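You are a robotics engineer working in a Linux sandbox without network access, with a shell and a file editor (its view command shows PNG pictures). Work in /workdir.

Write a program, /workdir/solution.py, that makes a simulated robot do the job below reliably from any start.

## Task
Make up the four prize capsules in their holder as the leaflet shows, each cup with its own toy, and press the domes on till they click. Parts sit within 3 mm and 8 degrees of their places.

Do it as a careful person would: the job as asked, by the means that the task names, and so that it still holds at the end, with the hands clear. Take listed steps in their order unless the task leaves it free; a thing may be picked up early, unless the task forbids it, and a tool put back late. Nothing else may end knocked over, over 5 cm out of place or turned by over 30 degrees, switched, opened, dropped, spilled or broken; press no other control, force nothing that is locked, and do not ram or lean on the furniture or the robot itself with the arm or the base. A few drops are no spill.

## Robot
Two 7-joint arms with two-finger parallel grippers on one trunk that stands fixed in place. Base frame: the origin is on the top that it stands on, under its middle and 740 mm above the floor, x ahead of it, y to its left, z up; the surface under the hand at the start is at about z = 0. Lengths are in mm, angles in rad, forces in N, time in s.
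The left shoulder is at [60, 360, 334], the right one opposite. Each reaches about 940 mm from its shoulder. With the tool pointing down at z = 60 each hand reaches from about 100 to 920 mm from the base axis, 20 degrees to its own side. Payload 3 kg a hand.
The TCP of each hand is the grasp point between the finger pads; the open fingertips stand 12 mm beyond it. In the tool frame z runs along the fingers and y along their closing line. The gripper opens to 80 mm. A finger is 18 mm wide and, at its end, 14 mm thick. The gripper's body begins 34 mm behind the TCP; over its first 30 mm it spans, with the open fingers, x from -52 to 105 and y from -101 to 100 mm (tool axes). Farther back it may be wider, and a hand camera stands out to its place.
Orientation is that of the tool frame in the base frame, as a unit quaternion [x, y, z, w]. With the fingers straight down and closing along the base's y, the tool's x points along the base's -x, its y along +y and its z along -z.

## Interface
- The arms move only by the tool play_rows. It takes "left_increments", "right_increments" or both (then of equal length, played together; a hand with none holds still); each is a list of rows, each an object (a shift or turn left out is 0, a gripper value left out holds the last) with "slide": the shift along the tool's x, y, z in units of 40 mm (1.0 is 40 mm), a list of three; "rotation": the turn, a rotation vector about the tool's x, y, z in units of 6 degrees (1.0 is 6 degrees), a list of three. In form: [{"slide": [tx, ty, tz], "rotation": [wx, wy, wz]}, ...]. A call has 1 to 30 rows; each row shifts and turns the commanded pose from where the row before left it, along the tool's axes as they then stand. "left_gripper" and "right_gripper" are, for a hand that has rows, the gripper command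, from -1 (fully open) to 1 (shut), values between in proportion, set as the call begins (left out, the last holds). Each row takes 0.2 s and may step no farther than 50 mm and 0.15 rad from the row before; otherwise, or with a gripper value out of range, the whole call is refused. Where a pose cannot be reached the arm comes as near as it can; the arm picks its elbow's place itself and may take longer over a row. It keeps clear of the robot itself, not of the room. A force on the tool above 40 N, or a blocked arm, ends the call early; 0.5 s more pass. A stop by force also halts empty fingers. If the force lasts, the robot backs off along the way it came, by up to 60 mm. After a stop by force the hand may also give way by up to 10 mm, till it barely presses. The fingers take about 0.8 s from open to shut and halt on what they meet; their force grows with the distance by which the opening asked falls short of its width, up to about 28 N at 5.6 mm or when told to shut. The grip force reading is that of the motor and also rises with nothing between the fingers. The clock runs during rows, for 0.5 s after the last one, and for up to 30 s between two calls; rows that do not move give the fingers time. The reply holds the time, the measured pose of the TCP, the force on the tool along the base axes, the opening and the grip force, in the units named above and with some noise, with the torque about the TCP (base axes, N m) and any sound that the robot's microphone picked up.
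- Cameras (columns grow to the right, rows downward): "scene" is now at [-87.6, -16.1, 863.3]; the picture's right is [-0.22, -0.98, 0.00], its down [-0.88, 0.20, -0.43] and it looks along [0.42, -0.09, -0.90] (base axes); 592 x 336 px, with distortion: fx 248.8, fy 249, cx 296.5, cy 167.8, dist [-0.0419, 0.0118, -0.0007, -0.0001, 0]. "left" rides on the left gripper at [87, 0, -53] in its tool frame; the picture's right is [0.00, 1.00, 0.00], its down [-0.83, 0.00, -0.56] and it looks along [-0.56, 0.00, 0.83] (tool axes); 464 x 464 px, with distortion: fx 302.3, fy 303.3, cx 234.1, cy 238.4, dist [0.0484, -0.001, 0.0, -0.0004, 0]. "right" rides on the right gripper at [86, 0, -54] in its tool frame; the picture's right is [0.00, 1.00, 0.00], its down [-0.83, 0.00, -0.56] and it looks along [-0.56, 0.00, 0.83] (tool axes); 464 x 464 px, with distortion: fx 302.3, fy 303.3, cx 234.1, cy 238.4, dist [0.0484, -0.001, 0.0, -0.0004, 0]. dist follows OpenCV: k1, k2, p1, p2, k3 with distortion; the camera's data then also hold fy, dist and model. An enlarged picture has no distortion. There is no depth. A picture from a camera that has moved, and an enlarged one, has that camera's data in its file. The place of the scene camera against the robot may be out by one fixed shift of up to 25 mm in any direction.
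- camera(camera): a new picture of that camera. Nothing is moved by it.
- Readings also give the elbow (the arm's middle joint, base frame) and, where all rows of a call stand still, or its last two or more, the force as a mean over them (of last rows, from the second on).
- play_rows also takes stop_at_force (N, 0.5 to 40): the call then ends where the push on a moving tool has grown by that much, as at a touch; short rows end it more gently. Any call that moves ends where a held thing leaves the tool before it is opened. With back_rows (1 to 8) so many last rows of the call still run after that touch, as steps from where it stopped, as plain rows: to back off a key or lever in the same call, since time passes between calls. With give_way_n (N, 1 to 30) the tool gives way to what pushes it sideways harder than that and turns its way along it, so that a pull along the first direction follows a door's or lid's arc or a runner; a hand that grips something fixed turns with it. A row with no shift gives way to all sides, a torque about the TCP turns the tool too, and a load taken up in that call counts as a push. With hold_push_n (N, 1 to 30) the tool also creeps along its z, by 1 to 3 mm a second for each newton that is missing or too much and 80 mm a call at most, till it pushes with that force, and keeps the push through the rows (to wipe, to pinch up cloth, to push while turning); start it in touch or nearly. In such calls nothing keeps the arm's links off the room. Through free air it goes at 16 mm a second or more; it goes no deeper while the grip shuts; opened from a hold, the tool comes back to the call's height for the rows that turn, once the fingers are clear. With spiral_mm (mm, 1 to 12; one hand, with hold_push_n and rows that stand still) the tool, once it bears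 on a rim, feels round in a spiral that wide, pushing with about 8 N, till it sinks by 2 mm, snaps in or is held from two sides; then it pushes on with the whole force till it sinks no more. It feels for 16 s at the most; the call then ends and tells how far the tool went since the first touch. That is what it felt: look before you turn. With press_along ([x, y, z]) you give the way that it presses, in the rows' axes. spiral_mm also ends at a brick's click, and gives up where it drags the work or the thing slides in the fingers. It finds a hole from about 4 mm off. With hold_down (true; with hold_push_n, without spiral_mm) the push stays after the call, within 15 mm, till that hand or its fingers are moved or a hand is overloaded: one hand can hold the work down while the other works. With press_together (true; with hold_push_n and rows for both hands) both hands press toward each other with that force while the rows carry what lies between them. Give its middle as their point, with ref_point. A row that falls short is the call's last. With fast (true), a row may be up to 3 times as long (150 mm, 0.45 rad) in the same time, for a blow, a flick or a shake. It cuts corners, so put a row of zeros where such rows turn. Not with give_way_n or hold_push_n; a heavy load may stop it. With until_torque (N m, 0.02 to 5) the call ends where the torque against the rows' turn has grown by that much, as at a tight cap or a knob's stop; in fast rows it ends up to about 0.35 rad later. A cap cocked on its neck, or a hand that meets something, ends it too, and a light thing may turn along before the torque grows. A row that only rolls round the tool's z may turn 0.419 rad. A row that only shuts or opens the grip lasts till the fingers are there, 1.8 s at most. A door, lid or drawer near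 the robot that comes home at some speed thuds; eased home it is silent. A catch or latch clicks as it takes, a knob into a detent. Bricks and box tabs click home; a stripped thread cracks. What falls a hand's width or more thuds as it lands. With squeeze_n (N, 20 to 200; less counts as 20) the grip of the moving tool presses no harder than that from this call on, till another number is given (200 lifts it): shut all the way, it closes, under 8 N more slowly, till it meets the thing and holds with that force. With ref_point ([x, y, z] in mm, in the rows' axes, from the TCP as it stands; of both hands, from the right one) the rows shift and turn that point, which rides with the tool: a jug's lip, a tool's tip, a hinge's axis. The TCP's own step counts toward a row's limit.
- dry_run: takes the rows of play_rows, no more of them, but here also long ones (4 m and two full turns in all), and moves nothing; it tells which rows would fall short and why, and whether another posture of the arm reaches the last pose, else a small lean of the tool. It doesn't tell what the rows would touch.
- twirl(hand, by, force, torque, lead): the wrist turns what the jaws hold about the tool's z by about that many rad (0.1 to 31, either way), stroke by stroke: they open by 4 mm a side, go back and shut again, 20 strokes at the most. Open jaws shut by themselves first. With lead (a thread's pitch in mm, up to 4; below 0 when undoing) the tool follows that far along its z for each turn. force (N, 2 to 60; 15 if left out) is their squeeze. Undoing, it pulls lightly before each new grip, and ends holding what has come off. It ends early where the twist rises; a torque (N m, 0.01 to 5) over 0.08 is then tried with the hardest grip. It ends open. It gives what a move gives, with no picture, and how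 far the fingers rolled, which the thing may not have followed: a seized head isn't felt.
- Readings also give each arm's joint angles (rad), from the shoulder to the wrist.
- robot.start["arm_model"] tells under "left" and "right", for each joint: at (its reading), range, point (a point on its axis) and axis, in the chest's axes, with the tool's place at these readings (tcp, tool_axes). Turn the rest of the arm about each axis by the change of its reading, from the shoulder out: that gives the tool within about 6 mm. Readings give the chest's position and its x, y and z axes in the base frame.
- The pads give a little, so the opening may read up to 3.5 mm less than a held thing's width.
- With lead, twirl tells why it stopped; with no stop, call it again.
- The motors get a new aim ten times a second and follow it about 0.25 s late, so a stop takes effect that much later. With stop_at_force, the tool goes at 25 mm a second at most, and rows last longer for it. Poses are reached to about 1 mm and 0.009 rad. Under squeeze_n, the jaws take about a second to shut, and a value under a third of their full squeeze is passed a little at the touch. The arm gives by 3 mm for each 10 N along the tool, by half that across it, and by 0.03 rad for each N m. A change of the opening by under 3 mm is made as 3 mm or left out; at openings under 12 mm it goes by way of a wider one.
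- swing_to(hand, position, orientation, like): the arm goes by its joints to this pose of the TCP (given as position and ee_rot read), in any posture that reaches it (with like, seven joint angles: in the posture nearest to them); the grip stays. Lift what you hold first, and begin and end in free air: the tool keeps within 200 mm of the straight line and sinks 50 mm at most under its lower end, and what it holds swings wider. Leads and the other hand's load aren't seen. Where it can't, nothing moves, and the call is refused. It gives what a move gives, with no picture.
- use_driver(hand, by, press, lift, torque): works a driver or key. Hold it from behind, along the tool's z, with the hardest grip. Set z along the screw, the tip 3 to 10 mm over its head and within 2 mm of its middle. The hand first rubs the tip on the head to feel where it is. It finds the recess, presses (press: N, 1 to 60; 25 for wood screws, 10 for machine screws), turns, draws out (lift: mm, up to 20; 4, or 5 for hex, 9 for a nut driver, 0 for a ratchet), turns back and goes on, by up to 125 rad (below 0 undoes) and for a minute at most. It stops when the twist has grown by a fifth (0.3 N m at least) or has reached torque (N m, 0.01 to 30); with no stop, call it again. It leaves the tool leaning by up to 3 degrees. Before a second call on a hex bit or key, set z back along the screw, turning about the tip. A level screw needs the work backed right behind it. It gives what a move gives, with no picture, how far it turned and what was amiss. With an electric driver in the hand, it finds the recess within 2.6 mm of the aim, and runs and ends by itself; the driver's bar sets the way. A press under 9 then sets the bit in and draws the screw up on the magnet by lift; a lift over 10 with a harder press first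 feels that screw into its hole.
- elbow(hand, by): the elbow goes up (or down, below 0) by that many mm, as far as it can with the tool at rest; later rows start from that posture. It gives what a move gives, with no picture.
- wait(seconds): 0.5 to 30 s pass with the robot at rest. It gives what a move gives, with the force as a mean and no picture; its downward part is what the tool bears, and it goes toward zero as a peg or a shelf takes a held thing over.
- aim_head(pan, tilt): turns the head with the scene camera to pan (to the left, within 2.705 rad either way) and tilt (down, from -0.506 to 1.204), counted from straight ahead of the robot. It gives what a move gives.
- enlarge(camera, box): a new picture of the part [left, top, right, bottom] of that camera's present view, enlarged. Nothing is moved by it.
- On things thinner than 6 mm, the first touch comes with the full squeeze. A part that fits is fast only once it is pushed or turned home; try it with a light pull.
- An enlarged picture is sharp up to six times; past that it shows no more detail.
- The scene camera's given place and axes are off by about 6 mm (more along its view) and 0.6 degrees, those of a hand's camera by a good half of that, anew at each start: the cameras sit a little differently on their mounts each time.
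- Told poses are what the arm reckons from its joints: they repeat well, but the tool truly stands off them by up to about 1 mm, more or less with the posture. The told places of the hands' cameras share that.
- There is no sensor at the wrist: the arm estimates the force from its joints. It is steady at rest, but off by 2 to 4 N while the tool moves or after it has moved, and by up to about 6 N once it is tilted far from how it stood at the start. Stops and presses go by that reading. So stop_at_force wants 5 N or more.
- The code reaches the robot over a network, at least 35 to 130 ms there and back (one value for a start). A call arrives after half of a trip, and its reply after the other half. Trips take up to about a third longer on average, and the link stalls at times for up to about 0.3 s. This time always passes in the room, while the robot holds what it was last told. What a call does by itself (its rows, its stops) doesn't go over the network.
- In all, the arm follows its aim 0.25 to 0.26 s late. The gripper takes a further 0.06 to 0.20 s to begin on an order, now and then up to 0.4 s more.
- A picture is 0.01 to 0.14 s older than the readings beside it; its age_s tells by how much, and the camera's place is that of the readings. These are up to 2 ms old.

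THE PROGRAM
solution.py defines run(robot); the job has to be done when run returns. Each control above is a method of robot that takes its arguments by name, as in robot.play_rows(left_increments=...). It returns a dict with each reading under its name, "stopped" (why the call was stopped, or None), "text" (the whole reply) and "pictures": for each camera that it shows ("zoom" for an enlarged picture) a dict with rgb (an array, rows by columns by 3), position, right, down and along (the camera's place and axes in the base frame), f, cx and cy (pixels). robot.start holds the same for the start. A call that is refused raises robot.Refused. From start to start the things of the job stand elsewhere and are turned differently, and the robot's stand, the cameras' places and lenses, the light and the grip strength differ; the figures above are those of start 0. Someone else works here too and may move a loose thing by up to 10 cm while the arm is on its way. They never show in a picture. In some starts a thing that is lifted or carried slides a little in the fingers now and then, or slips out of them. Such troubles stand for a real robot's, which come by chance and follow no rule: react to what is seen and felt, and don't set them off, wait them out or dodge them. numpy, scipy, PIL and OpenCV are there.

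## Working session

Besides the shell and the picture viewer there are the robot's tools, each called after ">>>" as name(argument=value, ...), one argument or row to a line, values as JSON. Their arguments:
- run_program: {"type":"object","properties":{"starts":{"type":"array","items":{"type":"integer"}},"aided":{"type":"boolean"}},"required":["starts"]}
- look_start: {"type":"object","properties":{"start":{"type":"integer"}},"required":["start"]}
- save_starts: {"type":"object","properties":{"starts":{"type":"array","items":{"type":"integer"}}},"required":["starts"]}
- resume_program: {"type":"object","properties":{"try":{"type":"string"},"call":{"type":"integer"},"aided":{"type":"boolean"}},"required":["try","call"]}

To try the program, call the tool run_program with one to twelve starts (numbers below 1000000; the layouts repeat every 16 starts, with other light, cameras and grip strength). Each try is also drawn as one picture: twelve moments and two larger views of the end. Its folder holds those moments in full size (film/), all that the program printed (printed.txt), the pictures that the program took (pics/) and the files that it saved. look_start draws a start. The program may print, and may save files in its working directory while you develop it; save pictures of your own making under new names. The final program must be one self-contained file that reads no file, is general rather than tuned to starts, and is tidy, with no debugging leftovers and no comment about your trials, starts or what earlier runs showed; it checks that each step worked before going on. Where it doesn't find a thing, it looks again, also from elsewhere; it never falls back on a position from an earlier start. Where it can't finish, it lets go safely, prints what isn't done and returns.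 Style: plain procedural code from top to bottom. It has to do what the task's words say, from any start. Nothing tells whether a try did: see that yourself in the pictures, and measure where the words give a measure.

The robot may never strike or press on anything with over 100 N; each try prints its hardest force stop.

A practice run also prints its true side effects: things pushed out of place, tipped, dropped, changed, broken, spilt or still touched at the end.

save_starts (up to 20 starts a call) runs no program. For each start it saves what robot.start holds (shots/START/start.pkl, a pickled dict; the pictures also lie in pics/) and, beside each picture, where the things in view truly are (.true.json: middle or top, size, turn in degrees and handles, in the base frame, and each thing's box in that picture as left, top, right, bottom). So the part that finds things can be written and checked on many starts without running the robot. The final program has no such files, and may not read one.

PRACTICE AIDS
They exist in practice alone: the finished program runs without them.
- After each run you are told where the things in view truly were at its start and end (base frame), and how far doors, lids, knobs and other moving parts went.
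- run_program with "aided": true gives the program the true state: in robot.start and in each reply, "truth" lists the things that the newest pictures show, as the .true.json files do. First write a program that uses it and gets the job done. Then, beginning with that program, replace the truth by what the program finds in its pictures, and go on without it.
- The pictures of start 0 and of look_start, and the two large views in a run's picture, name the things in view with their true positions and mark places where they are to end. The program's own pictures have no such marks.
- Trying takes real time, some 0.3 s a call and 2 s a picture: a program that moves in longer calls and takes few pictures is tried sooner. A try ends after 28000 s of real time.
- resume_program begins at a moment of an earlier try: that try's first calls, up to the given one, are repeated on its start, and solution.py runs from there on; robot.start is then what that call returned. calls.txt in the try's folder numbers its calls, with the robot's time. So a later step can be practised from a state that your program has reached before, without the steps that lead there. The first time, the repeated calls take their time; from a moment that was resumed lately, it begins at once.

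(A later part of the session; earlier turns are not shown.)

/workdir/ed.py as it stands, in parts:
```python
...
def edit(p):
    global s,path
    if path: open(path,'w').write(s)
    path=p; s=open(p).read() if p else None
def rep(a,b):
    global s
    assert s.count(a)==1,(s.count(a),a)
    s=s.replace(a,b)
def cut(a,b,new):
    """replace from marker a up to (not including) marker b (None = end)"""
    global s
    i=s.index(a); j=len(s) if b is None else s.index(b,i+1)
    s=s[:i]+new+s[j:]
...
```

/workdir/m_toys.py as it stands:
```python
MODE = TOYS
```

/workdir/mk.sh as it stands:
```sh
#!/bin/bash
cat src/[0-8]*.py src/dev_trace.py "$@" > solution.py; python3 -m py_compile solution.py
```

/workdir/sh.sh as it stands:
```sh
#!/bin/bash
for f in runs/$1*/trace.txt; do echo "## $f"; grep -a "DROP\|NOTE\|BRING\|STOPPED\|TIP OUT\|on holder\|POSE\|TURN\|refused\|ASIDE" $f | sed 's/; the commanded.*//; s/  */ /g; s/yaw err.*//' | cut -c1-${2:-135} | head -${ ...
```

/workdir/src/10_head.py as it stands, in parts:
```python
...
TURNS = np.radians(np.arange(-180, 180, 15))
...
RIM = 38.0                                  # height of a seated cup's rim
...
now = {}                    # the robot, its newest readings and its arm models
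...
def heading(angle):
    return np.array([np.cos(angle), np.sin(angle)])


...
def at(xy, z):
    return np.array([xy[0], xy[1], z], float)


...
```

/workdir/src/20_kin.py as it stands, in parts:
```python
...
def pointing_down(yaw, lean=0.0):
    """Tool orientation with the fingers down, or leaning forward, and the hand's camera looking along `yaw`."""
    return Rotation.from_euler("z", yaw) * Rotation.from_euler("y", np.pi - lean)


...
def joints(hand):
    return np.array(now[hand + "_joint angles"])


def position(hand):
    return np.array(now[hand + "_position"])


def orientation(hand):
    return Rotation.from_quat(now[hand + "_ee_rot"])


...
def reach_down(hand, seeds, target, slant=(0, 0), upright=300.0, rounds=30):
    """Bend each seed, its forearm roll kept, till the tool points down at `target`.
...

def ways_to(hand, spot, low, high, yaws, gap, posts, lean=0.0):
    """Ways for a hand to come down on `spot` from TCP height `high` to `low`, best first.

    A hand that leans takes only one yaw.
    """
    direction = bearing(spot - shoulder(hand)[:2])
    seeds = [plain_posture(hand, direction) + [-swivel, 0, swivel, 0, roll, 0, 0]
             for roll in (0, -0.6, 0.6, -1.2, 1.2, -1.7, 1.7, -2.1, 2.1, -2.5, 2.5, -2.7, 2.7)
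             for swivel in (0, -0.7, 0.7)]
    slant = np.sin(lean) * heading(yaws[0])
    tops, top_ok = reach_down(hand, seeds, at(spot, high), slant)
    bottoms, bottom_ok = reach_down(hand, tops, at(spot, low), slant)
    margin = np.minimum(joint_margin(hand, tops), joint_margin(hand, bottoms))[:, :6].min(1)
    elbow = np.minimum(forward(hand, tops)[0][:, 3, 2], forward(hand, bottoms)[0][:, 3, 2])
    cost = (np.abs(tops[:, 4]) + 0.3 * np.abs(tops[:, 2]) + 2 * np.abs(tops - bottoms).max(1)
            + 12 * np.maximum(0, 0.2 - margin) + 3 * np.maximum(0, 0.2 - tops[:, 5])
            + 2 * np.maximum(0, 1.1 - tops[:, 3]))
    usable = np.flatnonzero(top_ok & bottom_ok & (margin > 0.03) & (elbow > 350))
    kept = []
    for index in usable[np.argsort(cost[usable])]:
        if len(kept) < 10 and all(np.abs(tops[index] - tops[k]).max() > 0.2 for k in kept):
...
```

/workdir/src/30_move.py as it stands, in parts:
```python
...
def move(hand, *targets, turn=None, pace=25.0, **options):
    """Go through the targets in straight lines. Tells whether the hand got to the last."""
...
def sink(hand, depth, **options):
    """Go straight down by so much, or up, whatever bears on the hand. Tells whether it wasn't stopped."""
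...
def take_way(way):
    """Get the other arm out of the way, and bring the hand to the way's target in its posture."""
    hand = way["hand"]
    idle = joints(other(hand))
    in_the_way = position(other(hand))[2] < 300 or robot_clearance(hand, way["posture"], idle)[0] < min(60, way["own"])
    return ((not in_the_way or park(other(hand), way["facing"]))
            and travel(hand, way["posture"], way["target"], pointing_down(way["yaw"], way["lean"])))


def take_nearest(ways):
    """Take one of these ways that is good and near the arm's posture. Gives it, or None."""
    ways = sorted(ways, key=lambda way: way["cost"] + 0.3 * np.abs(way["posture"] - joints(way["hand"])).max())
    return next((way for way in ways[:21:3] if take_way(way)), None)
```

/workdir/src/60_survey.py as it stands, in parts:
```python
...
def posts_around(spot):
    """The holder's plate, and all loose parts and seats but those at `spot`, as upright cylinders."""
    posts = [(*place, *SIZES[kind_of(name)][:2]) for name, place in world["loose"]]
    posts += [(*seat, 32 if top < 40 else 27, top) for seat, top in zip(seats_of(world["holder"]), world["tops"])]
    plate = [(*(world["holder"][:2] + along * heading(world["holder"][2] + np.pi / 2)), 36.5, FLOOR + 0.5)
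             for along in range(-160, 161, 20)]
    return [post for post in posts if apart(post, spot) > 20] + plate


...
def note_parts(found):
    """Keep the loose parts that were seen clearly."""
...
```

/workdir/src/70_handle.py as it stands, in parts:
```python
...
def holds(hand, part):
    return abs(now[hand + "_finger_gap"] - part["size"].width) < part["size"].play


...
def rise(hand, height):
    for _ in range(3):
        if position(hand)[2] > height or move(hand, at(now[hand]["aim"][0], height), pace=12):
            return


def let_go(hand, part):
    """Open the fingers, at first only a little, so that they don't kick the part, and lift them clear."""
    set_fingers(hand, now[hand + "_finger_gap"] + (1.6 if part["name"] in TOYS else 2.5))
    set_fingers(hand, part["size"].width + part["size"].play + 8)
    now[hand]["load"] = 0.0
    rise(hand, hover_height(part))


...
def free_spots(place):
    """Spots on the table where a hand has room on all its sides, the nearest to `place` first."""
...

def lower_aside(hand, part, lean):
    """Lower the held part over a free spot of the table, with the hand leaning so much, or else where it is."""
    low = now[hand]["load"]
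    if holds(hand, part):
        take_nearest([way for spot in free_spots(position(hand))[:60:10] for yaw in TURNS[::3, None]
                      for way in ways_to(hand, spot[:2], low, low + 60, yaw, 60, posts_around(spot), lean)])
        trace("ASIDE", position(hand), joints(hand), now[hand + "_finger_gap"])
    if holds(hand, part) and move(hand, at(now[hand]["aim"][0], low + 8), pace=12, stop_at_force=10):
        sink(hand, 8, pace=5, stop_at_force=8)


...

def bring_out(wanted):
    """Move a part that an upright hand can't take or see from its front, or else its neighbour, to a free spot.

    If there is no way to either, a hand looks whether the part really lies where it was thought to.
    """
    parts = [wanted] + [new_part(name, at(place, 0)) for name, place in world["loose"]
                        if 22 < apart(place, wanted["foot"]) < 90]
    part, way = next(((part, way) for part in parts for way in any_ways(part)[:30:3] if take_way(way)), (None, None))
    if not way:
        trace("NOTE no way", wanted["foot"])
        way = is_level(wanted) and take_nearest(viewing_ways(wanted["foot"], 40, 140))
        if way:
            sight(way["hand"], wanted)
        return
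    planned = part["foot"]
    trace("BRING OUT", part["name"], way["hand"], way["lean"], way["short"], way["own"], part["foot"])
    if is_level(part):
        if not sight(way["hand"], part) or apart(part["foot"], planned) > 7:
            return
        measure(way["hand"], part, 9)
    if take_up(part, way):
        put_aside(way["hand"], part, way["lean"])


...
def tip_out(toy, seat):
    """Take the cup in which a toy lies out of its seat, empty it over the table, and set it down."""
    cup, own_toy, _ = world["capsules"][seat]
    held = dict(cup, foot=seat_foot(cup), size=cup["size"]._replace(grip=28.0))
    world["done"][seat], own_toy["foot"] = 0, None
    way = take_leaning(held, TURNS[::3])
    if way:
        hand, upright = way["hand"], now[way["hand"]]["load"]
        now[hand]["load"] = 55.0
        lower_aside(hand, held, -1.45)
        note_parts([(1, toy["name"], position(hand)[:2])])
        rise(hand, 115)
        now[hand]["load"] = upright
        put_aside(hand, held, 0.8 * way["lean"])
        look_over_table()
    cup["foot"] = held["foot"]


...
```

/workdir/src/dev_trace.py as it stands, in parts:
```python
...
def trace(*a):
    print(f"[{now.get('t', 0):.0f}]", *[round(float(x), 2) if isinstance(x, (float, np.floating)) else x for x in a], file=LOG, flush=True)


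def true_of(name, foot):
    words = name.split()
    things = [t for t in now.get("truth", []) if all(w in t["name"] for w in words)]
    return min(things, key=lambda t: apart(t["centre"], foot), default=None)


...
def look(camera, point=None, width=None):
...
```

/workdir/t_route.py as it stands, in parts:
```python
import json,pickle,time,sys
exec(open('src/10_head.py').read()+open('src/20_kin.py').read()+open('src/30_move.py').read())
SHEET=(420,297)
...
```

```bash
cd /workdir && cat src/40_see.py src/55_measure.py
```

```text
# ---------------------------------------------------------------- pictures

def view_of(picture, camera):
    """A picture with its camera's told place and axes (right, down, along as columns)."""
    left, _, right = np.linalg.svd(np.column_stack([picture["right"], picture["down"], picture["along"]]))
    return {"camera": camera, "rgb": picture["rgb"].astype(np.float32), "f": picture["f"],
            "centre": np.array([picture["cx"], picture["cy"]]), "size": np.array(picture["rgb"].shape[1::-1]),
            "told": (np.array(picture["position"], float), left @ right)}


def note_mount(hand, picture):
    """Keep a hand camera's data, with its place and axes in the tool's frame."""
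    view, tool = view_of(picture, hand), orientation(hand).as_matrix()
    now[hand]["mount"] = dict(view, told=((view["told"][0] - position(hand)) @ tool, tool.T @ view["told"][1]))


def standing(camera):
    """A camera's data as it stands now. A hand's camera is placed by the hand's own pose."""
    if camera == "scene":
        return now["head view"]
    view, tool = now[camera]["mount"], orientation(camera).as_matrix()
    return dict(view, told=(position(camera) + tool @ view["told"][0], tool @ view["told"][1]))


def look(camera, point=None, width=None):
    """A new picture without distortion: all that the camera sees, or so many mm of it round a point."""
    view = standing(camera)
    size = view["size"]
    middle = half = size / 2
    if point is not None:
        place, axes = camera_pose(view)
        half = half * np.clip(width * view["f"] / ((point - place) @ axes[:, 2]) / size[0], 1 / 6, 1)
        middle = np.clip(project(view, point), half, size - half)
    picture = call("enlarge", camera=camera, box=[round(edge) for edge in (*(middle - half), *(middle + half))])
    return dict(view_of(picture["pictures"]["zoom"], camera), told=standing(camera)["told"])


def camera_pose(view):
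    """The camera's place and axes, with the correction found for its mount."""
    (place, axes), fix = view["told"], world.get(view["camera"] + " fix", np.zeros(6))
    return place + axes @ fix[:3], axes @ Rotation.from_rotvec(fix[3:]).as_matrix()


def project(view, points):
    place, axes = camera_pose(view)
    local = (points - place) @ axes
    return view["centre"] + view["f"] * local[..., :2] / np.maximum(local[..., 2:], 1e-3)


def unproject(view, pixels, z):
    """Where the rays through these pixels meet the level z."""
    place, axes = camera_pose(view)
    flat = (np.asarray(pixels, float) - view["centre"]) / view["f"]
    rays = np.concatenate([flat, np.ones(flat.shape[:-1] + (1,))], -1) @ axes.T
    return place + rays * ((z - place[2]) / rays[..., 2])[..., None]


def sample(view, points, image=None):
    """The picture's values at these points (rows by columns by 3); NaN outside it."""
    pixels = project(view, points).astype(np.float32)
    return cv2.remap(view["rgb"] if image is None else image, pixels[..., 0], pixels[..., 1], cv2.INTER_LINEAR,
                     borderValue=(np.nan,) * 3)


def level_grid(middle, half_size, step, z):
    """Points of a level patch, laid out as the robot sees them: x up the rows, y to the left."""
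    xs, ys = (middle[k] - step * np.arange(-round(half_size[k] / step), round(half_size[k] / step) + 1) for k in (0, 1))
    return np.stack(np.broadcast_arrays(xs[:, None], ys, z), -1)


def against_table(patch, step):
    """A level patch with its light evened out, so that the bare table has its own colour all over."""
    logs = np.log(patch + 4)
    coarse = np.nan_to_num(logs[::4, ::4])
    seen, blue = coarse[..., 0] > 0, coarse[..., 2] - coarse[..., 0]
    usual = np.median(coarse[seen & (np.abs(blue - np.percentile(blue[seen], 88)) < 0.08)], 0)
    ground = usual
    for reach in (0.4, 0.25, 0.12):
        bare = (np.ptp(coarse - ground, axis=2) < 0.12) & (np.abs(coarse - ground).max(2) < reach)
        layers = np.dstack([(coarse - usual) * bare[..., None], bare]).astype(np.float32)
        total = cv2.GaussianBlur(layers, (0, 0), 12 / step)
        ground = usual + total[..., :3] / (total[..., 3:] + 0.01)
    return np.exp(logs - cv2.resize(ground, patch.shape[1::-1])) * TABLE


def hue_saturation_value(rgb):
    hsv = cv2.cvtColor(np.nan_to_num(rgb).astype(np.float32), cv2.COLOR_RGB2HSV)
    return hsv[..., 0], hsv[..., 1], hsv[..., 2]


def likeness(name, rgb):
    """From 0 to 1: how well each pixel of a balanced picture has the colour of that cup or toy."""
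    hue, saturation, value = hue_saturation_value(rgb)
    if name == "cat":
        return np.clip((0.22 - saturation) / 0.06, 0, 1) * np.clip((value - 150) / 30, 0, 1)
    middle, spread = HUES[name]
    least = 0.36 if name == "blue cup" else 0.22
    off = np.abs((hue - middle + 180) % 360 - 180) / spread
    return np.clip(2.5 - 2 * off, 0, 1) * np.clip((saturation - least) / 0.1, 0, 1)


def ring_mean(image, inner, outer, step, sector=None):
    """The mean of a level patch over a ring, or a sixth of it, round each of its points."""
    size = int(outer / step) + 1
    x, y = np.mgrid[-size:size + 1, -size:size + 1] * step
    radius = np.hypot(x, y)
    kernel = np.clip((outer - radius) / step + 0.5, 0, 1) - (inner > 0) * np.clip((inner - radius) / step + 0.5, 0, 1)
    if sector is not None:
        kernel *= np.abs(wrap(np.arctan2(y, x) - sector * np.pi / 3)) < np.pi / 6
    return cv2.filter2D(image.astype(np.float32), -1, kernel / kernel.sum(), borderType=cv2.BORDER_CONSTANT)


def peak(score):
    return np.unravel_index(np.argmax(score), score.shape)


def mosaic(views, grid, step):
    """The views' pictures of a level patch, joined and balanced."""
    joined = np.full(grid.shape, np.nan, np.float32)
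    for view in views:
        patch = sample(view, grid)
        joined = np.where(np.isnan(patch), joined, patch)
    return against_table(joined, step)

# ---------------------------------------------------------------- measuring things

def band_outline(view, kind, foot, lean=(0, 0), squash=0.0):
    """The edges of a band in a picture: their pixels, and the directions in which it gets brighter.

    A grip narrows the band's radius across the camera's line of sight by `squash`.
    """
    radius, height, half_width, half_height, sides = BANDS[kind]
    axes = camera_pose(view)[1]
    tipped = (Rotation.from_rotvec([*lean, 0]) * Rotation.from_euler("z", bearing(axes[:, 0]) + np.pi / 2)).as_matrix()
    circle = heading(np.linspace(0, 2 * np.pi, 72, endpoint=False)).T
    outward = circle @ tipped[:, :2].T
    points = foot + (circle * [radius, radius - squash]) @ tipped[:, :2].T + height * tipped[:, 2]
    middle, wider, higher = project(view, points + np.array([0 * outward, outward, 0 * outward + tipped[:, 2]]))
    normal = (np.roll(middle, 1, 0) - np.roll(middle, -1, 0)) @ [[0, 1], [-1, 0]]
    normal *= (np.sign(((wider - middle) * normal).sum(1)) / np.linalg.norm(normal, axis=1))[:, None]
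    half = (half_width * np.abs(((wider - middle) * normal).sum(1))
            + half_height * np.abs(((higher - middle) * normal).sum(1)))[:, None]
    return np.vstack([middle + side * half * normal for side in sides]), np.vstack([-side * normal for side in sides])


def brightness(view):
    if "brightness" not in view:
        grey = view["rgb"] @ np.float32([0.45, 0.4, 0.15])
        view["brightness"] = cv2.GaussianBlur(40 * np.log(grey + 25), (0, 0), 0.9)
    return view["brightness"]


def edges_near(view, pixels, normals, window):
    """How far along each normal the nearest clear rise in brightness lies; NaN where there is none."""
    steps = np.arange(-window - 1, window + 1.01, 0.25)
    line = pixels[:, None] + steps[:, None] * normals[:, None]
    rise = 4 * np.gradient(ndimage.map_coordinates(brightness(view), [line[..., 1], line[..., 0]], order=1,
                                                   cval=np.nan), axis=1)
    rise = np.nan_to_num(rise) * np.isfinite(rise).all(1)[:, None]
    best = (np.sqrt(np.maximum(rise, 0)) * (1 - 0.4 * (steps / (window + 1)) ** 2)).argmax(1)
    top = rise[np.arange(len(rise)), best]
    weight = np.maximum(rise - 0.6 * top[:, None], 0) * (np.abs(steps - steps[best][:, None]) <= 1.5)
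    return np.where((top > 0.5) & (np.abs(steps[best]) <= window), weight @ steps / (weight.sum(1) + 1e-9), np.nan)


def fit_outlines(outlines, start, leeway, windows):
    """Fit the numbers that `outlines` turns into (view, pixels, normals) to the pictures' edges.

    Gives them, and the share of the outlines' points that lie on an edge.
    """
    numbers, leeway = np.array(start, float), np.array(leeway, float)
    for window in windows:
        drawn = outlines(numbers)
        pixels, normals = (np.vstack([outline[k] for outline in drawn]) for k in (1, 2))
        offsets = np.concatenate([edges_near(*outline, window) for outline in drawn])
        seen = np.isfinite(offsets)
        nudged = np.array([np.vstack([outline[1] for outline in outlines(numbers + nudge / 20)])
                           for nudge in np.diag(leeway)])
        slopes = 20 * ((nudged - pixels) * normals).sum(2).T[seen]
        misses, drift = offsets[seen], (numbers - start) / leeway
        for _ in range(8):
            weighted = slopes.T / (1 + (misses / max(0.5, window / 4)) ** 2)
            step = np.linalg.solve(weighted @ slopes + np.eye(len(numbers)), weighted @ offsets[seen] - drift)
            misses = offsets[seen] - slopes @ step
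        numbers = numbers + step * leeway
    inside = ((pixels > 3) & (pixels < drawn[0][0]["size"] - 4)).all(1)
    return numbers, (np.abs(misses) < 1).sum() / max(inside.sum(), len(inside) / 3)


def band_votes(views, kind, foot, reach, lean=(0, 0)):
    """Where, within `reach` of `foot` and in its plane, the pictures show such a band best."""
    radius, height, half_width, half_height, sides = BANDS[kind]
    step, size, tipped = 0.5, int((radius + 5) / 0.5), Rotation.from_rotvec([*lean, 0]).as_matrix()
    grid = foot + level_grid((0, 0), [reach + size * step] * 2, step, height) @ tipped.T
    slopes = [np.nan_to_num(np.gradient(cv2.GaussianBlur(sample(view, grid, brightness(view)), (0, 0), 0.8)))
              for view in views]
    slopes = np.mean([slope / np.maximum(np.hypot(*slope), 1.5) for slope in slopes], 0)
    offsets = np.mgrid[-size:size + 1, -size:size + 1] * step
    distance = np.hypot(*offsets) + 1e-9
    half = half_width + half_height / 2
    weight = sum(-side * np.exp(-((distance - radius - side * half) / 0.5) ** 2) for side in sides)
    patterns = (weight * offsets / distance / np.abs(weight).sum()).astype(np.float32)
    votes = sum(cv2.matchTemplate(slope.astype(np.float32), pattern, cv2.TM_CCORR)
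                for slope, pattern in zip(slopes, patterns))
    return votes.max(), grid[size:, size:][peak(votes)] - height * tipped[:, 2]


def fit_band(views, kind, foot, free, lean=(0, 0), squash=0.0):
    """A band's foot, its lean, and the share of it that shows there.

    `free` gives the leeway of its place, its height and its lean.
    """
    def outlines(trial):
        return [(view, *band_outline(view, kind, trial[:3], trial[3:], squash)) for view in views]

    numbers, share = fit_outlines(outlines, [*foot, *lean], np.repeat(free, (2, 1, 2)) + 1e-5, (6, 4, 2.5, 2))
    return numbers[:3], numbers[3:], share


def measure_band(view, kind, foot, reach, height=0.0, lean=0.0):
    """Fit a level band that lies within `reach` of `foot`, with so much leeway of its height and its lean."""
    return fit_band([view], kind, band_votes([view], kind, foot, reach)[1], (3, height, lean))


def find_tilted_band(views, kind, spot, reach):
    """Fit a band within `reach` of `spot`, at any height up to 34 over it and with any lean up to an eighth of a turn.

    Closed capsules are passed over.
    """
    leans = [lean for lean in product(np.arange(-0.75, 0.8, 0.15), repeat=2) if np.hypot(*lean) < 0.8]
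    closed = seats_of(world["holder"])[np.equal(world["done"], 3)]
    guesses = [(*band_votes(views, kind, spot + level * UP, reach, lean), lean)
               for level in range(0, 34, 4) for lean in leans]
    guesses.sort(key=lambda guess: -guess[0] * all(apart(guess[1], seat) > 12 for seat in closed))
    fits = [fit_band(views, kind, foot, (3, 3, 0.1), lean) for _, foot, lean in guesses[:12]]
    return max(fits, key=lambda fit: fit[2])


def dark_spots(view, middle):
    """The pixels of the small black spots near a point, and how faint each is against what lies round it."""
    scale = view["f"] / np.linalg.norm(middle - camera_pose(view)[0])
    value = cv2.GaussianBlur(view["rgb"].max(2), (0, 0), 0.15 * scale)
    size = 2 * int(2.4 * scale) + 1
    around = cv2.morphologyEx(value, cv2.MORPH_CLOSE, cv2.getStructuringElement(cv2.MORPH_ELLIPSE, (size, size)))
    depth = np.maximum(0.62 - value / (around + 1), 0) * (around > 60)
    labels, count = ndimage.label(depth > 0)
    indices = np.arange(1, count + 1)
    areas = ndimage.sum(depth > 0, labels, indices) / scale ** 2
    kept = indices[(areas > 0.7) & (areas < 11) & (ndimage.maximum(depth, labels, indices) > 0.1)] if count else []
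    spots = np.array(ndimage.center_of_mass(np.minimum(depth, 0.1), labels, kept)).reshape(-1, 2)
    circle = heading(np.arange(16) * np.pi / 8)[:, None]
    inner, outer = (ndimage.map_coordinates(value, spots.T[..., None] + radius * circle, order=1, mode="nearest")
                    for radius in (0.5 * scale, 2.1 * scale))
    return spots[:, ::-1], np.maximum(0, inner.mean(1) / (np.sort(outer)[:, 3] + 1) - 0.4) / 0.45


def find_face(view, toy, foot, reach, faced):
    """A toy's foot, within `reach` of `foot`, and the way it faces; None if its eyes don't show.

    `faced` is the way it faced before, if that is known: it tells its left eye from its right.
    """
    half, height, ahead = EYES[toy]
    pixels, faint = dark_spots(view, foot + height * UP)
    spots, best = unproject(view, pixels, foot[2] + height)[:, :2], (1.0, None)
    for pair in map(list, permutations(range(len(spots)), 2)):
        right_eye, left_eye = spots[pair]
        face = bearing(left_eye - right_eye) - np.pi / 2
        middle = (left_eye + right_eye) / 2 - ahead * heading(face)
        doubt = np.linalg.norm([(apart(left_eye, right_eye) / 2 / half - 1) / 0.15, apart(middle, foot) / reach,
                                faint[pair].max()])
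        if doubt < best[0] and (faced is None or np.cos(face - faced) > 0):
            best = (doubt, (at(middle, foot[2]), wrap(face)))
    return best[1]


def toy_outline(view, spot):
    """The camera's place, and how far the toy at `spot` reaches in each direction; NaN where it is hidden."""
    step, eye = 0.75, camera_pose(view)[0]
    grid = level_grid(spot, (75, 75), step, 14.0)
    tint = np.ptp(np.log(mosaic([view], grid, step) / TABLE), axis=2)
    distance = np.linalg.norm(grid[..., :2] - spot[:2], axis=2)
    shown = shown_at(grid, eye)[0] & np.isfinite(tint) & (distance < 42)
    labels = ndimage.label(ndimage.binary_opening(shown & (tint > 0.22), iterations=2))[0]
    inner = labels[(distance < 12) & (labels > 0)]
    if not len(inner):
        return eye, TURNS * np.nan
    toy = labels == np.bincount(inner).argmax()
    reaches, cut_off = grid[toy][:, :2] @ heading(TURNS), ndimage.binary_dilation(~shown, iterations=3)[toy]
    return eye, np.where(cut_off[reaches.argmax(0)], np.nan, reaches.max(0))


def toy_body(toy, tilt, toward):
    """Points round a toy, from its middle, with its head tipped by `tilt` to the bearing `toward`."""
    heights = np.linspace(-0.5, 0.5, 6) * SIZES[toy].height
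    points = [at(radius * way, height) for radius, height in zip(PROFILES[toy], heights) for way in heading(TURNS).T]
    return Rotation.from_euler("yz", [tilt, toward]).apply(points)


def fit_toy(toy, outlines, spot, tilt=0.0, toward=0.0):
    """Fit a toy that stands or lies on the table to its outlines. Gives the misfit, and x, y, tilt and bearing."""
    def misses(trial):
        body = toy_body(toy, trial[2] * bool(tilt), trial[3])
        body += at(trial, -body[:, 2].min())
        casts = [eye + (body - eye) * (14 - eye[2]) / (body[:, 2:] - eye[2]) for eye, _ in outlines]
        gaps = np.array([(cast[:, :2] @ heading(TURNS)).max(0) - reach for cast, (_, reach) in zip(casts, outlines)])
        return np.append(gaps[np.isfinite(gaps)], (trial - start) * [0.05, 0.05, 12, 1])

    start = np.array([*spot[:2], tilt, toward])
    fit = least_squares(misses, start, x_scale=[1, 1, 0.1, 0.1], loss="soft_l1", max_nfev=20)
    return fit.cost / len(fit.fun), fit.x


def fit_camera(camera, views, holder, leeway):
    """Correct a camera's mount from its views of the empty seats. Gives the holder, or None if it doesn't fit."""
    def rims(trial):
        world[camera + " fix"] = trial[:6]
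        return np.array([project(view, at(seat, BANDS["seat"][1])) for view in views for seat in seats_of(trial[6:])])

    def outlines(trial):
        world[camera + " fix"] = trial[:6]
        return [(view, *band_outline(view, "seat", at(seat, 0))) for view in views for seat in seats_of(trial[6:])]

    start = np.append(world.get(camera + " fix", np.zeros(6)), holder)
    votes = [max(((view, *band_votes([view], "seat", at(seat, level), 18)) for level in range(-16, 17, 4)),
                 key=lambda vote: vote[1]) for view in views for seat in seats_of(holder)]
    pixels = np.array([project(view, foot + BANDS["seat"][1] * UP) for view, _, foot in votes])
    clear = np.array([vote for _, vote, _ in votes]) > 0.3
    trace("votes", np.round([vote for _, vote, _ in votes], 2))
    start = least_squares(lambda trial: np.append((rims(trial) - pixels)[clear], (trial - start) / leeway),
                          start, x_scale=leeway, loss="soft_l1").x
    numbers, share = fit_outlines(outlines, start, leeway, (4, 3, 2, 1.5))
    world[camera + " fix"] = numbers[:6]
    trace("fit", share)
    return numbers[6:] if share > 0.6 and clear.reshape(-1, 4).any(0).all() else None
```

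```bash
cd /workdir && cp -r src src_bak71 && cat > tmp_ed.py <<'EOF'
from ed import *
edit("src/20_kin.py")
rep('''def ways_to(hand, spot, low, high, yaws, gap, posts, lean=0.0):
    """Ways for a hand to come down on `spot` from TCP height `high` to `low`, best first.

    A hand that leans takes only one yaw.
''','''def ways_to(hand, spot, low, high, yaws, gap, posts, lean=0.0, tip=0.0):
    """Ways for a hand to come down on `spot` from TCP height `high` to `low`, best first.

    A hand that leans takes only one yaw. On the way down it may lean further by `tip`.
''')
rep('''    slant = np.sin(lean) * heading(yaws[0])
    tops, top_ok = reach_down(hand, seeds, at(spot, high), slant)
    bottoms, bottom_ok = reach_down(hand, tops, at(spot, low), slant)
''','''    tops, top_ok = reach_down(hand, seeds, at(spot, high), np.sin(lean) * heading(yaws[0]))
    bottoms, bottom_ok = reach_down(hand, tops, at(spot, low), np.sin(lean + tip) * heading(yaws[0]))
''')
edit("src/60_survey.py")
rep("32 if top < 40 else 27", "32 if top < RIM else 27")
edit("src/70_handle.py")
cut('def lower_aside(hand, part, lean):','def bring_out(wanted):','''def go_aside(hand, low, high, lean, tip=0.0):
    """Bring a hand over a free spot of the table, leaning so much. Gives the way, or None."""
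    return take_nearest([way for spot in free_spots(position(hand))[:60:10] for yaw in TURNS[::3, None]
                         for way in ways_to(hand, spot[:2], low, high, yaw, 60, posts_around(spot), lean, tip)])


def put_aside(hand, part, lean):
    """Set the held part on a free spot of the table, with the hand leaning so much, or else where it is."""
    low = now[hand]["load"]
    if holds(hand, part):
        go_aside(hand, low, low + 60, lean)
        trace("ASIDE", position(hand), joints(hand), now[hand + "_finger_gap"])
    if holds(hand, part) and move(hand, at(now[hand]["aim"][0], low + 8), pace=12, stop_at_force=10):
        sink(hand, 8, pace=5, stop_at_force=8)
    if holds(hand, part):
        note_parts([(1, part["name"], position(hand)[:2])])
    part["foot"] = at(position(hand), 0)
    let_go(hand, part)


''')
rep('''        hand, upright = way["hand"], now[way["hand"]]["load"]
        now[hand]["load"] = 55.0
        lower_aside(hand, held, -1.45)
        note_parts([(1, toy["name"], position(hand)[:2])])
        rise(hand, 115)
        now[hand]["load"] = upright
        put_aside(hand, held, 0.8 * way["lean"])
''','''        hand = way["hand"]
        pour = go_aside(hand, 72, 90, -0.65, -0.8)
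        if pour:
            move(hand, at(pour["target"], 72), turn=pointing_down(pour["yaw"], -1.45), pace=1, stop_at_force=10)
            note_parts([(1, toy["name"], position(hand)[:2])])
            trace("POURED", position(hand), np.degrees(pour["yaw"]), orientation(hand).as_matrix()[:, 2], now["stopped"])
            look(hand)  # dev
            trace("POURED to", true_of(toy["name"], position(hand)))
            move(hand, at(pour["target"], 115), turn=pointing_down(pour["yaw"], -0.65))
        put_aside(hand, held, 0.8 * way["lean"])
''')
edit(None)
EOF
python3 tmp_ed.py && cat ed.py && grep -n "lower_aside" src/*.py; sed -n '/^def go_aside/,/^def bring_out_tilted/p' src/70_handle.py | head -40; cat src/dev_trace.py | head -70; cat fin.py
```

```text
path=None; s=None
def edit(p):
    global s,path
    if path: open(path,'w').write(s)
    path=p; s=open(p).read() if p else None
def rep(a,b):
    global s
    assert s.count(a)==1,(s.count(a),a)
    s=s.replace(a,b)
def cut(a,b,new):
    """replace from marker a up to (not including) marker b (None = end)"""
    global s
    i=s.index(a); j=len(s) if b is None else s.index(b,i+1)
    s=s[:i]+new+s[j:]
import atexit; 
def go_aside(hand, low, high, lean, tip=0.0):
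    """Bring a hand over a free spot of the table, leaning so much. Gives the way, or None."""
    return take_nearest([way for spot in free_spots(position(hand))[:60:10] for yaw in TURNS[::3, None]
                         for way in ways_to(hand, spot[:2], low, high, yaw, 60, posts_around(spot), lean, tip)])


def put_aside(hand, part, lean):
    """Set the held part on a free spot of the table, with the hand leaning so much, or else where it is."""
    low = now[hand]["load"]
    if holds(hand, part):
        go_aside(hand, low, low + 60, lean)
        trace("ASIDE", position(hand), joints(hand), now[hand + "_finger_gap"])
    if holds(hand, part) and move(hand, at(now[hand]["aim"][0], low + 8), pace=12, stop_at_force=10):
        sink(hand, 8, pace=5, stop_at_force=8)
    if holds(hand, part):
        note_parts([(1, part["name"], position(hand)[:2])])
    part["foot"] = at(position(hand), 0)
    let_go(hand, part)


def bring_out(wanted):
    """Move a part that an upright hand can't take or see from its front, or else its neighbour, to a free spot.

    If there is no way to either, a hand looks whether the part really lies where it was thought to.
    """
    parts = [wanted] + [new_part(name, at(place, 0)) for name, place in world["loose"]
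                        if 22 < apart(place, wanted["foot"]) < 90]
    part, way = next(((part, way) for part in parts for way in any_ways(part)[:30:3] if take_way(way)), (None, None))
    if not way:
        trace("NOTE no way", wanted["foot"])
        way = is_level(wanted) and take_nearest(viewing_ways(wanted["foot"], 40, 140))
        if way:
            sight(way["hand"], wanted)
        return
    planned = part["foot"]
    trace("BRING OUT", part["name"], way["hand"], way["lean"], way["short"], way["own"], part["foot"])
    if is_level(part):
        if not sight(way["hand"], part) or apart(part["foot"], planned) > 7:
            return
        measure(way["hand"], part, 9)


np.set_printoptions(precision=2, suppress=True, linewidth=200, legacy="1.25")
LOG = open("trace.txt", "w")


def trace(*a):
    print(f"[{now.get('t', 0):.0f}]", *[round(float(x), 2) if isinstance(x, (float, np.floating)) else x for x in a], file=LOG, flush=True)


def true_of(name, foot):
    words = name.split()
    things = [t for t in now.get("truth", []) if all(w in t["name"] for w in words)]
    return min(things, key=lambda t: apart(t["centre"], foot), default=None)


def trace_part(tag, part, extra):
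    t = true_of(part["name"], part["foot"])
    more = ""
    if t:
        more = f"| err {part['foot'] - at(t['centre'], t['foot_top_z'][0])} tilt {t['tilt']}"
        if part["face"] is not None:
            more += f" yaw err {np.degrees(wrap(part['face'] - np.radians(t['yaw'] - 90))):.1f}"
    trace(tag, part["name"], part["foot"], part["face"] and round(np.degrees(part["face"]), 1), extra, more)


def trace_seat(seat):
    spot = seats_of(world["holder"])[seat]
    trace("TRUE", [(t["name"].split()[-1], np.array(t["centre"]) - at(spot, 0), t["yaw"], t["tilt"]) for t in now.get("truth", []) if apart(t["centre"], spot) < 25])


import copy
import pickle
import sys
LOOKS = open("looks.pkl", "wb")
plain_look = look


def look(camera, point=None, width=None):
    view = plain_look(camera, point, width)
    frame = sys._getframe(1)
    pickle.dump({"camera": camera, "told": view["told"], "point": point, "width": width, "by": frame.f_code.co_name, "from": frame.f_back.f_code.co_name,
                 "part": strip(frame.f_locals.get("part")), "world": copy.deepcopy(dict(world, capsules=[[strip(p) for p in c] for c in world.get("capsules", [])])),
                 "now": {k: strip(v) for k, v in now.items() if k not in ("robot", "arm_model", "text", "pictures")}}, LOOKS)
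    LOOKS.flush()
    return view


def strip(v):
    return {k: strip(x) for k, x in v.items() if k != "rgb"} if isinstance(v, dict) else tuple(v) if isinstance(v, Size) else v


def restore(robot, run):
    import glob
    with open(glob.glob(f"/workdir/runs/{run}*/looks.pkl")[0], "rb") as h:
        while True:
            l = pickle.load(h)
            if l["now"]["t"] >= robot.start["t"] - 0.25: break
    world.update(l["world"]); now.update(l["now"])
    if "left" not in now:
        s = pickle.load(open("/workdir/shots/0/start.pkl", "rb")); now.update(s); read_arm_models(s)
        for hand in HANDS: note_mount(hand, s["pictures"][hand])
    now.update(robot.start, robot=robot)
    for hand in HANDS: now[hand].setdefault("aim", (position(hand), orientation(hand)))
    trace("restored", l["now"]["t"], robot.start["t"], l["by"], l["part"])
    return l["part"] and dict(l["part"], size=SIZES[kind_of(l["part"]["name"])])
"""src -> tidy solution.py (no tracing)"""
import glob,re,ast
s=''.join(open(f).read() for f in sorted(glob.glob('src/[0-8]*.py')))
s=''.join(l for l in s.splitlines(True) if not re.match(r'\s*trace(_part|_seat)?\(',l) and not l.rstrip().endswith('# dev'))
s=s.replace(' as refusal:',':')
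ast.parse(s); assert 'trace' not in s
open('solution.py','w').write(s)
print(len(s.splitlines()),'lines; long:',[i+1 for i,l in enumerate(s.splitlines()) if len(l)>120])
```

```bash
cd /workdir && sed -n '/^def tip_out/,/^def lift_off_holder/p' src/70_handle.py && grep -n "tip=0.0" src/*.py && grep -n "top < RIM" src/*.py; ./mk.sh e31.py m_toys.py && python3 -c "import ast;ast.parse(open('solution.py').read())"
```

```text
def tip_out(toy, seat):
    """Take the cup in which a toy lies out of its seat, empty it over the table, and set it down."""
    cup, own_toy, _ = world["capsules"][seat]
    held = dict(cup, foot=seat_foot(cup), size=cup["size"]._replace(grip=28.0))
    world["done"][seat], own_toy["foot"] = 0, None
    way = take_leaning(held, TURNS[::3])
    if way:
        hand = way["hand"]
        pour = go_aside(hand, 72, 90, -0.65, -0.8)
        if pour:
            move(hand, at(pour["target"], 72), turn=pointing_down(pour["yaw"], -1.45), pace=1, stop_at_force=10)
            note_parts([(1, toy["name"], position(hand)[:2])])
            trace("POURED", position(hand), np.degrees(pour["yaw"]), orientation(hand).as_matrix()[:, 2], now["stopped"])
            look(hand)  # dev
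            trace("POURED to", true_of(toy["name"], position(hand)))
            move(hand, at(pour["target"], 115), turn=pointing_down(pour["yaw"], -0.65))
        put_aside(hand, held, 0.8 * way["lean"])
        look_over_table()
    cup["foot"] = held["foot"]


def lift_off_holder(spot):
src/20_kin.py:177:def ways_to(hand, spot, low, high, yaws, gap, posts, lean=0.0, tip=0.0):
src/70_handle.py:224:def go_aside(hand, low, high, lean, tip=0.0):
src/60_survey.py:8:    posts += [(*seat, 32 if top < RIM else 27, top) for seat, top in zip(seats_of(world["holder"]), world["tops"])]
```

>>> run_program(
  starts=[2],
  aided=true,
)

```text
start 2: the program ran to its end; ended at 1694 s after 1076 calls; force stops 0; side effects: none; picture: runs/072_start2/film.png
truly, at the start (base frame, mm): pink capsule cup middle [413.0, 207.0, 13.0], turned 65.0 degrees; toy doll middle [412.0, -326.0, 16.0], turned -104.0 degrees; blue capsule cup middle [484.0, 336.0, 13.0], turned -51.0 degrees; toy cat middle [473.0, 81.0, 18.0], turned 173.0 degrees; orange capsule cup middle [241.0, 124.0, 13.0], turned -25.0 degrees; toy chick middle [222.0, -39.0, 16.0], turned 14.0 degrees; purple capsule cup middle [283.0, 261.0, 13.0], turned -164.0 degrees; toy frog middle [481.0, 134.0, 15.0], turned 174.0 degrees; clear capsule dome middle [262.0, -409.0, 16.0], turned 126.0 degrees; clear capsule dome middle [175.0, -198.0, 16.0], turned 146.0 degrees; clear capsule dome middle [448.0, -25.0, 16.0], turned -136.0 degrees; clear capsule dome middle [406.0, -538.0, 16.0], turned 43.0 degrees; capsule leaflet middle [632.0, -27.0, 133.0], turned -88.0 degrees; gift box leaflet middle [901.0, 280.0, 133.0], turned 90.0 degrees
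truly, at the end (base frame, mm): pink capsule cup middle [340.0, 40.0, 25.0], turned 79.0 degrees; toy doll middle [340.0, 41.0, 32.0], turned -90.0 degrees; blue capsule cup middle [340.0, -41.0, 25.0], turned 60.0 degrees; toy cat middle [340.0, -40.0, 34.0], turned -89.0 degrees; orange capsule cup middle [340.0, -120.0, 25.0], turned -55.0 degrees; toy chick middle [341.0, -120.0, 32.0], turned -90.0 degrees; purple capsule cup middle [340.0, -201.0, 25.0], turned 97.0 degrees; toy frog middle [341.0, -199.0, 31.0], turned -90.0 degrees; clear capsule dome middle [340.0, -120.0, 50.0], turned -11.0 degrees; clear capsule dome middle [340.0, -41.0, 50.0], turned -170.0 degrees; clear capsule dome middle [340.0, 40.0, 50.0], turned -151.0 degrees; clear capsule dome middle [340.0, -201.0, 50.0], turned 74.0 degrees
```

```bash
cd /workdir && grep -a "DROP\|NOTE\|BRING\|STOPPED\|TIP OUT\|on holder\|POSE\|TURN\|refused\|POURED" runs/072_start2/trace.txt | sed "s/; the commanded.*//; s/  */ /g; s/yaw err.*//; s/'size.*'tilt/tilt/" | cut -c1-200 | head -50
```

```text
[200] DROP niche doll 0 [ 26. -40. 45.] -> [ 26. -40. 28.] 0
[215] BRING OUT doll left 0 0 186.98 [368.09 -0.01 12. ]
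[258] POSE doll [400.61 200.38 0. ] None [0. 0.] | err [0.61 0.38 0. ] tilt 0
[326] DROP lean cat 1 [15. -9. 64.] -> [-0. -2. 28.] 92
[442] on holder cat 0.62 [-7.5 43.5]
[463] TIP OUT cat 1
[468] TURN blue cup 0.6
[490] POURED [180.3 100.8 71.7] -45.0 [-0.7 0.7 -0.12] None
[490] POURED to {'name': 'toy cat', 'centre': [145.0, 171.0, 12.0], tilt': 92, 'foot_top_z': [-6.0, 29.0]}
[496] refused it found no way there; nothing moved
[504] STOPPED play_rows stopped in row 3 (left hand): the force on the tool changed by as much as was asked
[562] POSE cat [147.53 165.56 0. ] None [ 91.01 120.87] | err [ 2.53 -5.44 6. ] tilt 92
[567] BRING OUT cat right 0 0 35.44 [144.81 170.56 0. ]
[580] STOPPED swing_to stopped (right hand): the held thing left the tool
[586] TURN cat None
[607] POSE cat [193.52 93.89 0. ] None [ 91.65 -74.99] | err [0.52 0.89 6. ] tilt 92
[611] TURN cat 0.25
[657] POSE cat [160.4 81.57 0. ] None [-0. -0.] | err [-0.6 0.57 0. ] tilt 0
[728] DROP wrong chick 2 [ -0. -80. 80.] -> [ -1. -81. 32.] 0
[855] on holder chick 0.94 [ -3. -126.]
[855] TIP OUT chick 3
[868] TURN purple cup 0.6
[892] POURED [ 240. -100.1 71.4] -45.0 [-0.71 0.7 -0.12] None
[892] POURED to {'name': 'toy chick', 'centre': [243.0, -105.0, 12.0], tilt': 107, 'foot_top_z': [-10.0, 33.0]}
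[958] POSE chick [ 238.47 -102.47 0. ] None [102.77 -35.88] | err [-4.53 2.53 10. ] tilt 107
[959] TURN chick 0
[973] STOPPED swing_to stopped (left hand): the held thing left the tool
[1003] POSE chick [236.64 -99.19 0. ] None [ 89.99 -29.57] | err [-1.36 2.81 4. ] tilt 90
[1009] TURN chick 0
[1063] POSE chick [180.7 -32.42 0. ] None [-0. 0.] | err [-0.3 -0.42 0. ] tilt 0
[1130] DROP lean frog 3 [11. -5. 65.] -> [-6. 1. 31.] 0
[1251] on holder frog 0.85 [ -6. -120.]
[1268] TIP OUT frog 3
[1273] TURN purple cup 0.6
[1295] POURED [199.4 -60. 71.8] -45.0 [-0.7 0.7 -0.12] None
[1295] POURED to {'name': 'toy frog', 'centre': [215.0, -87.0, 14.0], tilt': 102, 'foot_top_z': [-6.0, 34.0]}
[1338] POSE purple cup [137.07 102.87 0.32] None (0.6663173077253541, 0.9120370370370371) | err [ 0.07 -0.13 0.32] tilt 0
[1389] POSE frog [228.25 -84.6 0. ] None [ 92.67 118.87] | err [-0.75 -0.6 3. ] tilt 93
[1403] TURN frog 0.48
[1456] POSE frog [ 113.87 -125.95 0. ] None [0. 0.01] | err [-1.13 1.05 0. ] tilt 0
```

```bash
cd /workdir && awk -F'[][]' '$2>=490 && $2<=562' runs/072_start2/trace.txt | sed "s/; the commanded.*//; s/  */ /g; s/'size.*'tilt/tilt/" | cut -c1-190 | head -32; echo; awk -F'[][]' '$2>=1130 && $2<=1270' runs/072_start2/trace.txt | grep -av "swing\|route" | sed "s/; the commanded.*//; s/  */ /g; s/'size.*'tilt/tilt/" | cut -c1-190 | head -40
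```

```text
[490] POURED [180.3 100.8 71.7] -45.0 [-0.7 0.7 -0.12] None
[490] POURED to {'name': 'toy cat', 'centre': [145.0, 171.0, 12.0], tilt': 92, 'foot_top_z': [-6.0, 29.0]}
[492] route 2
[496] swing left [282. 139. 123.] [-0.7 -0.07 1.51 2.67 0.05 0.95 -0.95] [-0.63 -0.05 1.43 2.67 0.03 0.95 -0.93] None
[496] refused it found no way there; nothing moved
[496] route 2
[498] swing left [335. 164. 101.] [-0.89 0.36 1.35 2.67 -0.29 0.8 -1.29] [-0.89 0.36 1.35 2.67 -0.29 0.8 -1.29] None
[500] swing left [380. 180. 88.] [-1.16 0.76 1.27 2.67 -0.6 0.64 -1.66] [-1.15 0.76 1.27 2.67 -0.6 0.63 -1.65] None
[500] ASIDE [379.7 179.3 88.2] [-1.15 0.76 1.27 2.67 -0.6 0.63 -1.65] 47.9
[504] STOPPED play_rows stopped in row 3 (left hand): the force on the tool changed by as much as was asked
[510] route 4
[512] swing left [420. 226. 125.] [-0.86 0.18 1.26 2.58 -0.55 0.84 -1.45] [-0.83 0.17 1.23 2.58 -0.53 0.83 -1.46] None
[514] swing left [461. 272. 168.] [-0.6 0.01 0.93 2.52 -0.47 0.91 -1.24] [-0.59 0.01 0.93 2.51 -0.47 0.92 -1.24] None
[515] swing left [446. 385. 254.] [-0.23 -0.22 0.31 2.5 -0.31 1.16 -0.83] [-0.22 -0.22 0.3 2.5 -0.32 1.16 -0.82] None
[518] swing left [514. 589. 425.] [ 0.38 -0.25 -0.83 2.02 0. 1.29 0. ] [ 0.37 -0.25 -0.82 2.02 0. 1.29 -0. ] None
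[518] route 1
[519] swing right [ 514. -589. 426.] [ 0.38 -0.25 -0.83 2.02 0. 1.29 0. ] [ 0.38 -0.25 -0.83 2.02 0. 1.28 0. ] None
[519] ===== blue cup 1 [380.1 179.9 0. ]
[519] route 2
[524] swing right [ 447. -204. 252.] [ 0.76 -0.1 -0.38 2.35 0. 1.22 0.39] [ 0.68 -0.1 -0.31 2.35 0.01 1.22 0.39] None
[526] swing right [380. 180. 70.] [1.04 0.62 0. 1.91 0. 0.61 0.78] [ 1.05 0.62 -0.01 1.9 0.01 0.62 0.77] None
[526] sight blue cup 0.71 [ 1.5 -1.5]
[526] band blue cup [378.06 178.52 -0. ] None 1.0 | err [ 0.06 0.52 -0. ] tilt 0
[533] band blue cup [378.73 178.43 0.16] None 0.99 | err [0.73 0.43 0.16] tilt 0
[536] gripped 47.9 [-0.36 0.48 0.5 ]
[538] route 1
[540] swing right [340. -40. 81.] [ 0.85 0.19 -0. 2.64 0. 0.31 0.07] [ 0.81 0.19 0.04 2.64 -0.03 0.31 0.09] None
[540] under seat [-0.25 -0.26 0. ] 0.67
[540] held (3, 0.1) 0.73 [0.01 0.04 0. ] [0. 0.] 0.9
[540] over blue cup [340.16 -39.95 57.06] None 0 | err [0.16 0.05 0.06] tilt 0
[542] line up 0.03 -0.44
[543] down [0.08 0.18 0.56] None 47.9

[1130] DROP lean frog 3 [11. -5. 65.] -> [-6. 1. 31.] 0
[1130] LOST frog [480.1 133.4 0. ] 84.0 (None, 70.3, array([ 351.6, -205.4, 120.9])) | err [146.1 332.4 -16. ] tilt 0 yaw err -89.0
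[1149] searched [ 189.9 -540. ] 4
[1154] searched [189.9 540. ] 4
[1159] searched [ 169.9 -150. ] 4
[1163] searched [169.9 150. ] 4
[1167] searched [ 429.9 -450. ] 4
[1171] searched [429.9 450. ] 4
[1174] searched [ 439.9 -130. ] 5
[1174] ===== doll 0 [339.78 40.91 16. ]
[1180] face doll [339.83 40.81 16. ] -179.5 True | err [-0.17 -0.19 0. ] tilt 0 yaw err 0.5
[1180] under seat [-0.22 0.09 -0. ] 0.48
[1180] under cup [-0.13 0.11 -0. ] 1.0
[1180] sits doll [-0.16 0.67 0. ] -0.6
[1180] ===== cat 1 [339.8 -40. 16. ]
[1181] face cat [339.7 -40.05 16. ] -179.6 True | err [-0.3 -0.05 0. ] tilt 0 yaw err -0.6
[1181] under seat [-0.15 0.15 0. ] 0.51
[1181] under cup [-0.19 -0.12 -0. ] 1.0
[1181] sits cat [-0.16 -0.09 0. ] -0.48
[1181] ===== chick 2 [ 339.81 -119.59 16. ]
[1183] face chick [ 340.02 -119.7 16. ] -179.4 True | err [0.02 0.3 0. ] tilt 0 yaw err 0.6
[1183] under seat [ 0.14 -0.04 0. ] 0.51
[1183] under cup [ 0.19 0.04 -0. ] 1.0
[1183] sits chick [-0.05 0.27 0. ] -0.65
[1196] searched [ 189.9 -540. ] 4
[1201] searched [189.9 540. ] 4
[1206] searched [ 169.9 -150. ] 4
[1209] searched [169.9 150. ] 4
[1214] searched [ 429.9 -450. ] 4
[1217] searched [429.9 450. ] 4
[1220] searched [ 439.9 -130. ] 4
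[1223] searched [439.9 130. ] 4
[1227] searched [ 289.9 -340. ] 5
[1230] searched [289.9 340. ] 5
[1234] searched [ 39.9 -560. ] 5
[1239] searched [ 39.9 560. ] 5
[1243] searched [ 399.9 -660. ] 5
[1246] searched [399.9 660. ] 5
[1251] on holder frog 0.85 [ -6. -120.]
[1251] ===== frog 3 [ 339.78 -199.97 16. ]
```

```bash
cd /workdir && awk -F'[][]' '$2>=1251 && $2<=1275' runs/072_start2/trace.txt | sed "s/; the commanded.*//; s/  */ /g; s/'size.*'tilt/tilt/" | cut -c1-170 | head -30; grep -a "searched\|sight" runs/072_start2/trace.txt | sed -n '1,200p' | awk '{print $1,$2,$NF}' | tr '\n' ';' | cut -c1-1500
```

```text
[1251] swing right [340. -80. 220.] [ 0.79 -0.28 0. 2.7 0. 0.72 -2.35] [ 0.76 -0.28 0.02 2.7 0. 0.72 -2.35] None
[1251] on holder frog 0.85 [ -6. -120.]
[1251] ===== frog 3 [ 339.78 -199.97 16. ]
[1251] route 1
[1256] swing right [ 521. -595. 424.] [ 0.52 -0.25 -0.97 1.99 0. 1.29 0. ] [ 0.54 -0.26 -0.98 1.99 -0.01 1.29 0.01] None
[1256] route 2
[1258] swing left [345. 273. 211.] [ 0.18 -0.27 0.13 2.67 0. 1.23 -0.83] [ 0.18 -0.28 0.13 2.67 0. 1.23 -0.83] None
[1261] swing left [ 340. -200. 93.] [1.11 0.57 0. 1.92 0. 0.65 0.32] [ 1.1 0.57 0.01 1.92 -0.01 0.66 0.33] None
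[1261] face frog [ 339.78 -199.97 16. ] None False | err [ 5.78 -0.97 0. ] tilt 0
[1261] route 1
[1265] swing left [ 340. -200. 93.] [ 1.11 0.57 0. 1.92 0. 0.65 -1.77] [ 1.07 0.57 0.04 1.92 -0.04 0.65 -1.74] None
[1265] face frog [ 339.78 -199.97 16. ] None False | err [ 5.78 -0.97 0. ] tilt 0
[1265] route 1
[1268] swing left [ 340. -200. 93.] [ 1.11 0.57 0. 1.92 0. 0.65 -3.34] [ 1.04 0.57 0.07 1.92 -0.07 0.65 -3.3 ] None
[1268] face frog [ 339.78 -199.97 16. ] None False | err [ 5.78 -0.97 0. ] tilt 0
[1268] TIP OUT frog 3
[1268] route 1
[1273] swing left [ 343. -203. 86.] [ 0.92 0.95 0.21 1.23 0. 1.55 -2.84] [ 0.9 0.96 0.24 1.22 -0.02 1.55 -2.83] None
[1273] TURN purple cup 0.6
[64] sight -1.5];[93] sight -1.5];[125] sight ];[149] sight -1.5];[175] sight -1.5];[178] sight -1.5];[247] sight ];[260] sight ];[262] sight -7.5];[264] sight ];[270] sight 4.5];[272] sight 4.5];[295] sight -7.5];[299] sight ];[343] searched 6;[348] searched 6;[353] searched 6;[357] searched 6;[361] searched 6;[364] searched 6;[368] searched 7;[387] searched 6;[392] searched 6;[397] searched 6;[401] searched 6;[405] searched 6;[408] searched 6;[411] searched 7;[414] searched 7;[418] searched 7;[421] searched 7;[425] searched 7;[429] searched 7;[433] searched 7;[437] searched 7;[526] sight -1.5];[552] sight 4.5];[598] sight -1.5];[648] sight ];[659] sight 7.5];[663] sight 4.5];[665] sight 4.5];[704] sight 1.5];[708] sight 0.];[744] searched 5;[749] searched 5;[755] searched 5;[758] searched 5;[763] searched 5;[766] searched 5;[770] searched 5;[773] searched 5;[777] searched 6;[797] searched 5;[802] searched 5;[807] searched 5;[811] searched 5;[815] searched 5;[819] searched 5;[822] searched 5;[826] searched 5;[831] searched 6;[833] searched 6;[838] searched 6;[843] searched 6;[847] searched 6;[850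] searched 6;[926] sight -4.5];[952] sight 1.5];[994] sight 0.];[1050] sight ];[1065] sight ];[1067] sight 0.];[1098] sight ];[1103] sight -1.5];[1149] searched 4;[1154] searched 4;[1159] searched 4;[1163] searched 4;[1167] searched 4;[1171] searched 4;[1174] searched 5;[1196] searched 4;[1201] searched 4;[1206] searched 4;[1209] searched 4;[1214] searched 4;[1217] searched 4;[1220] 
```

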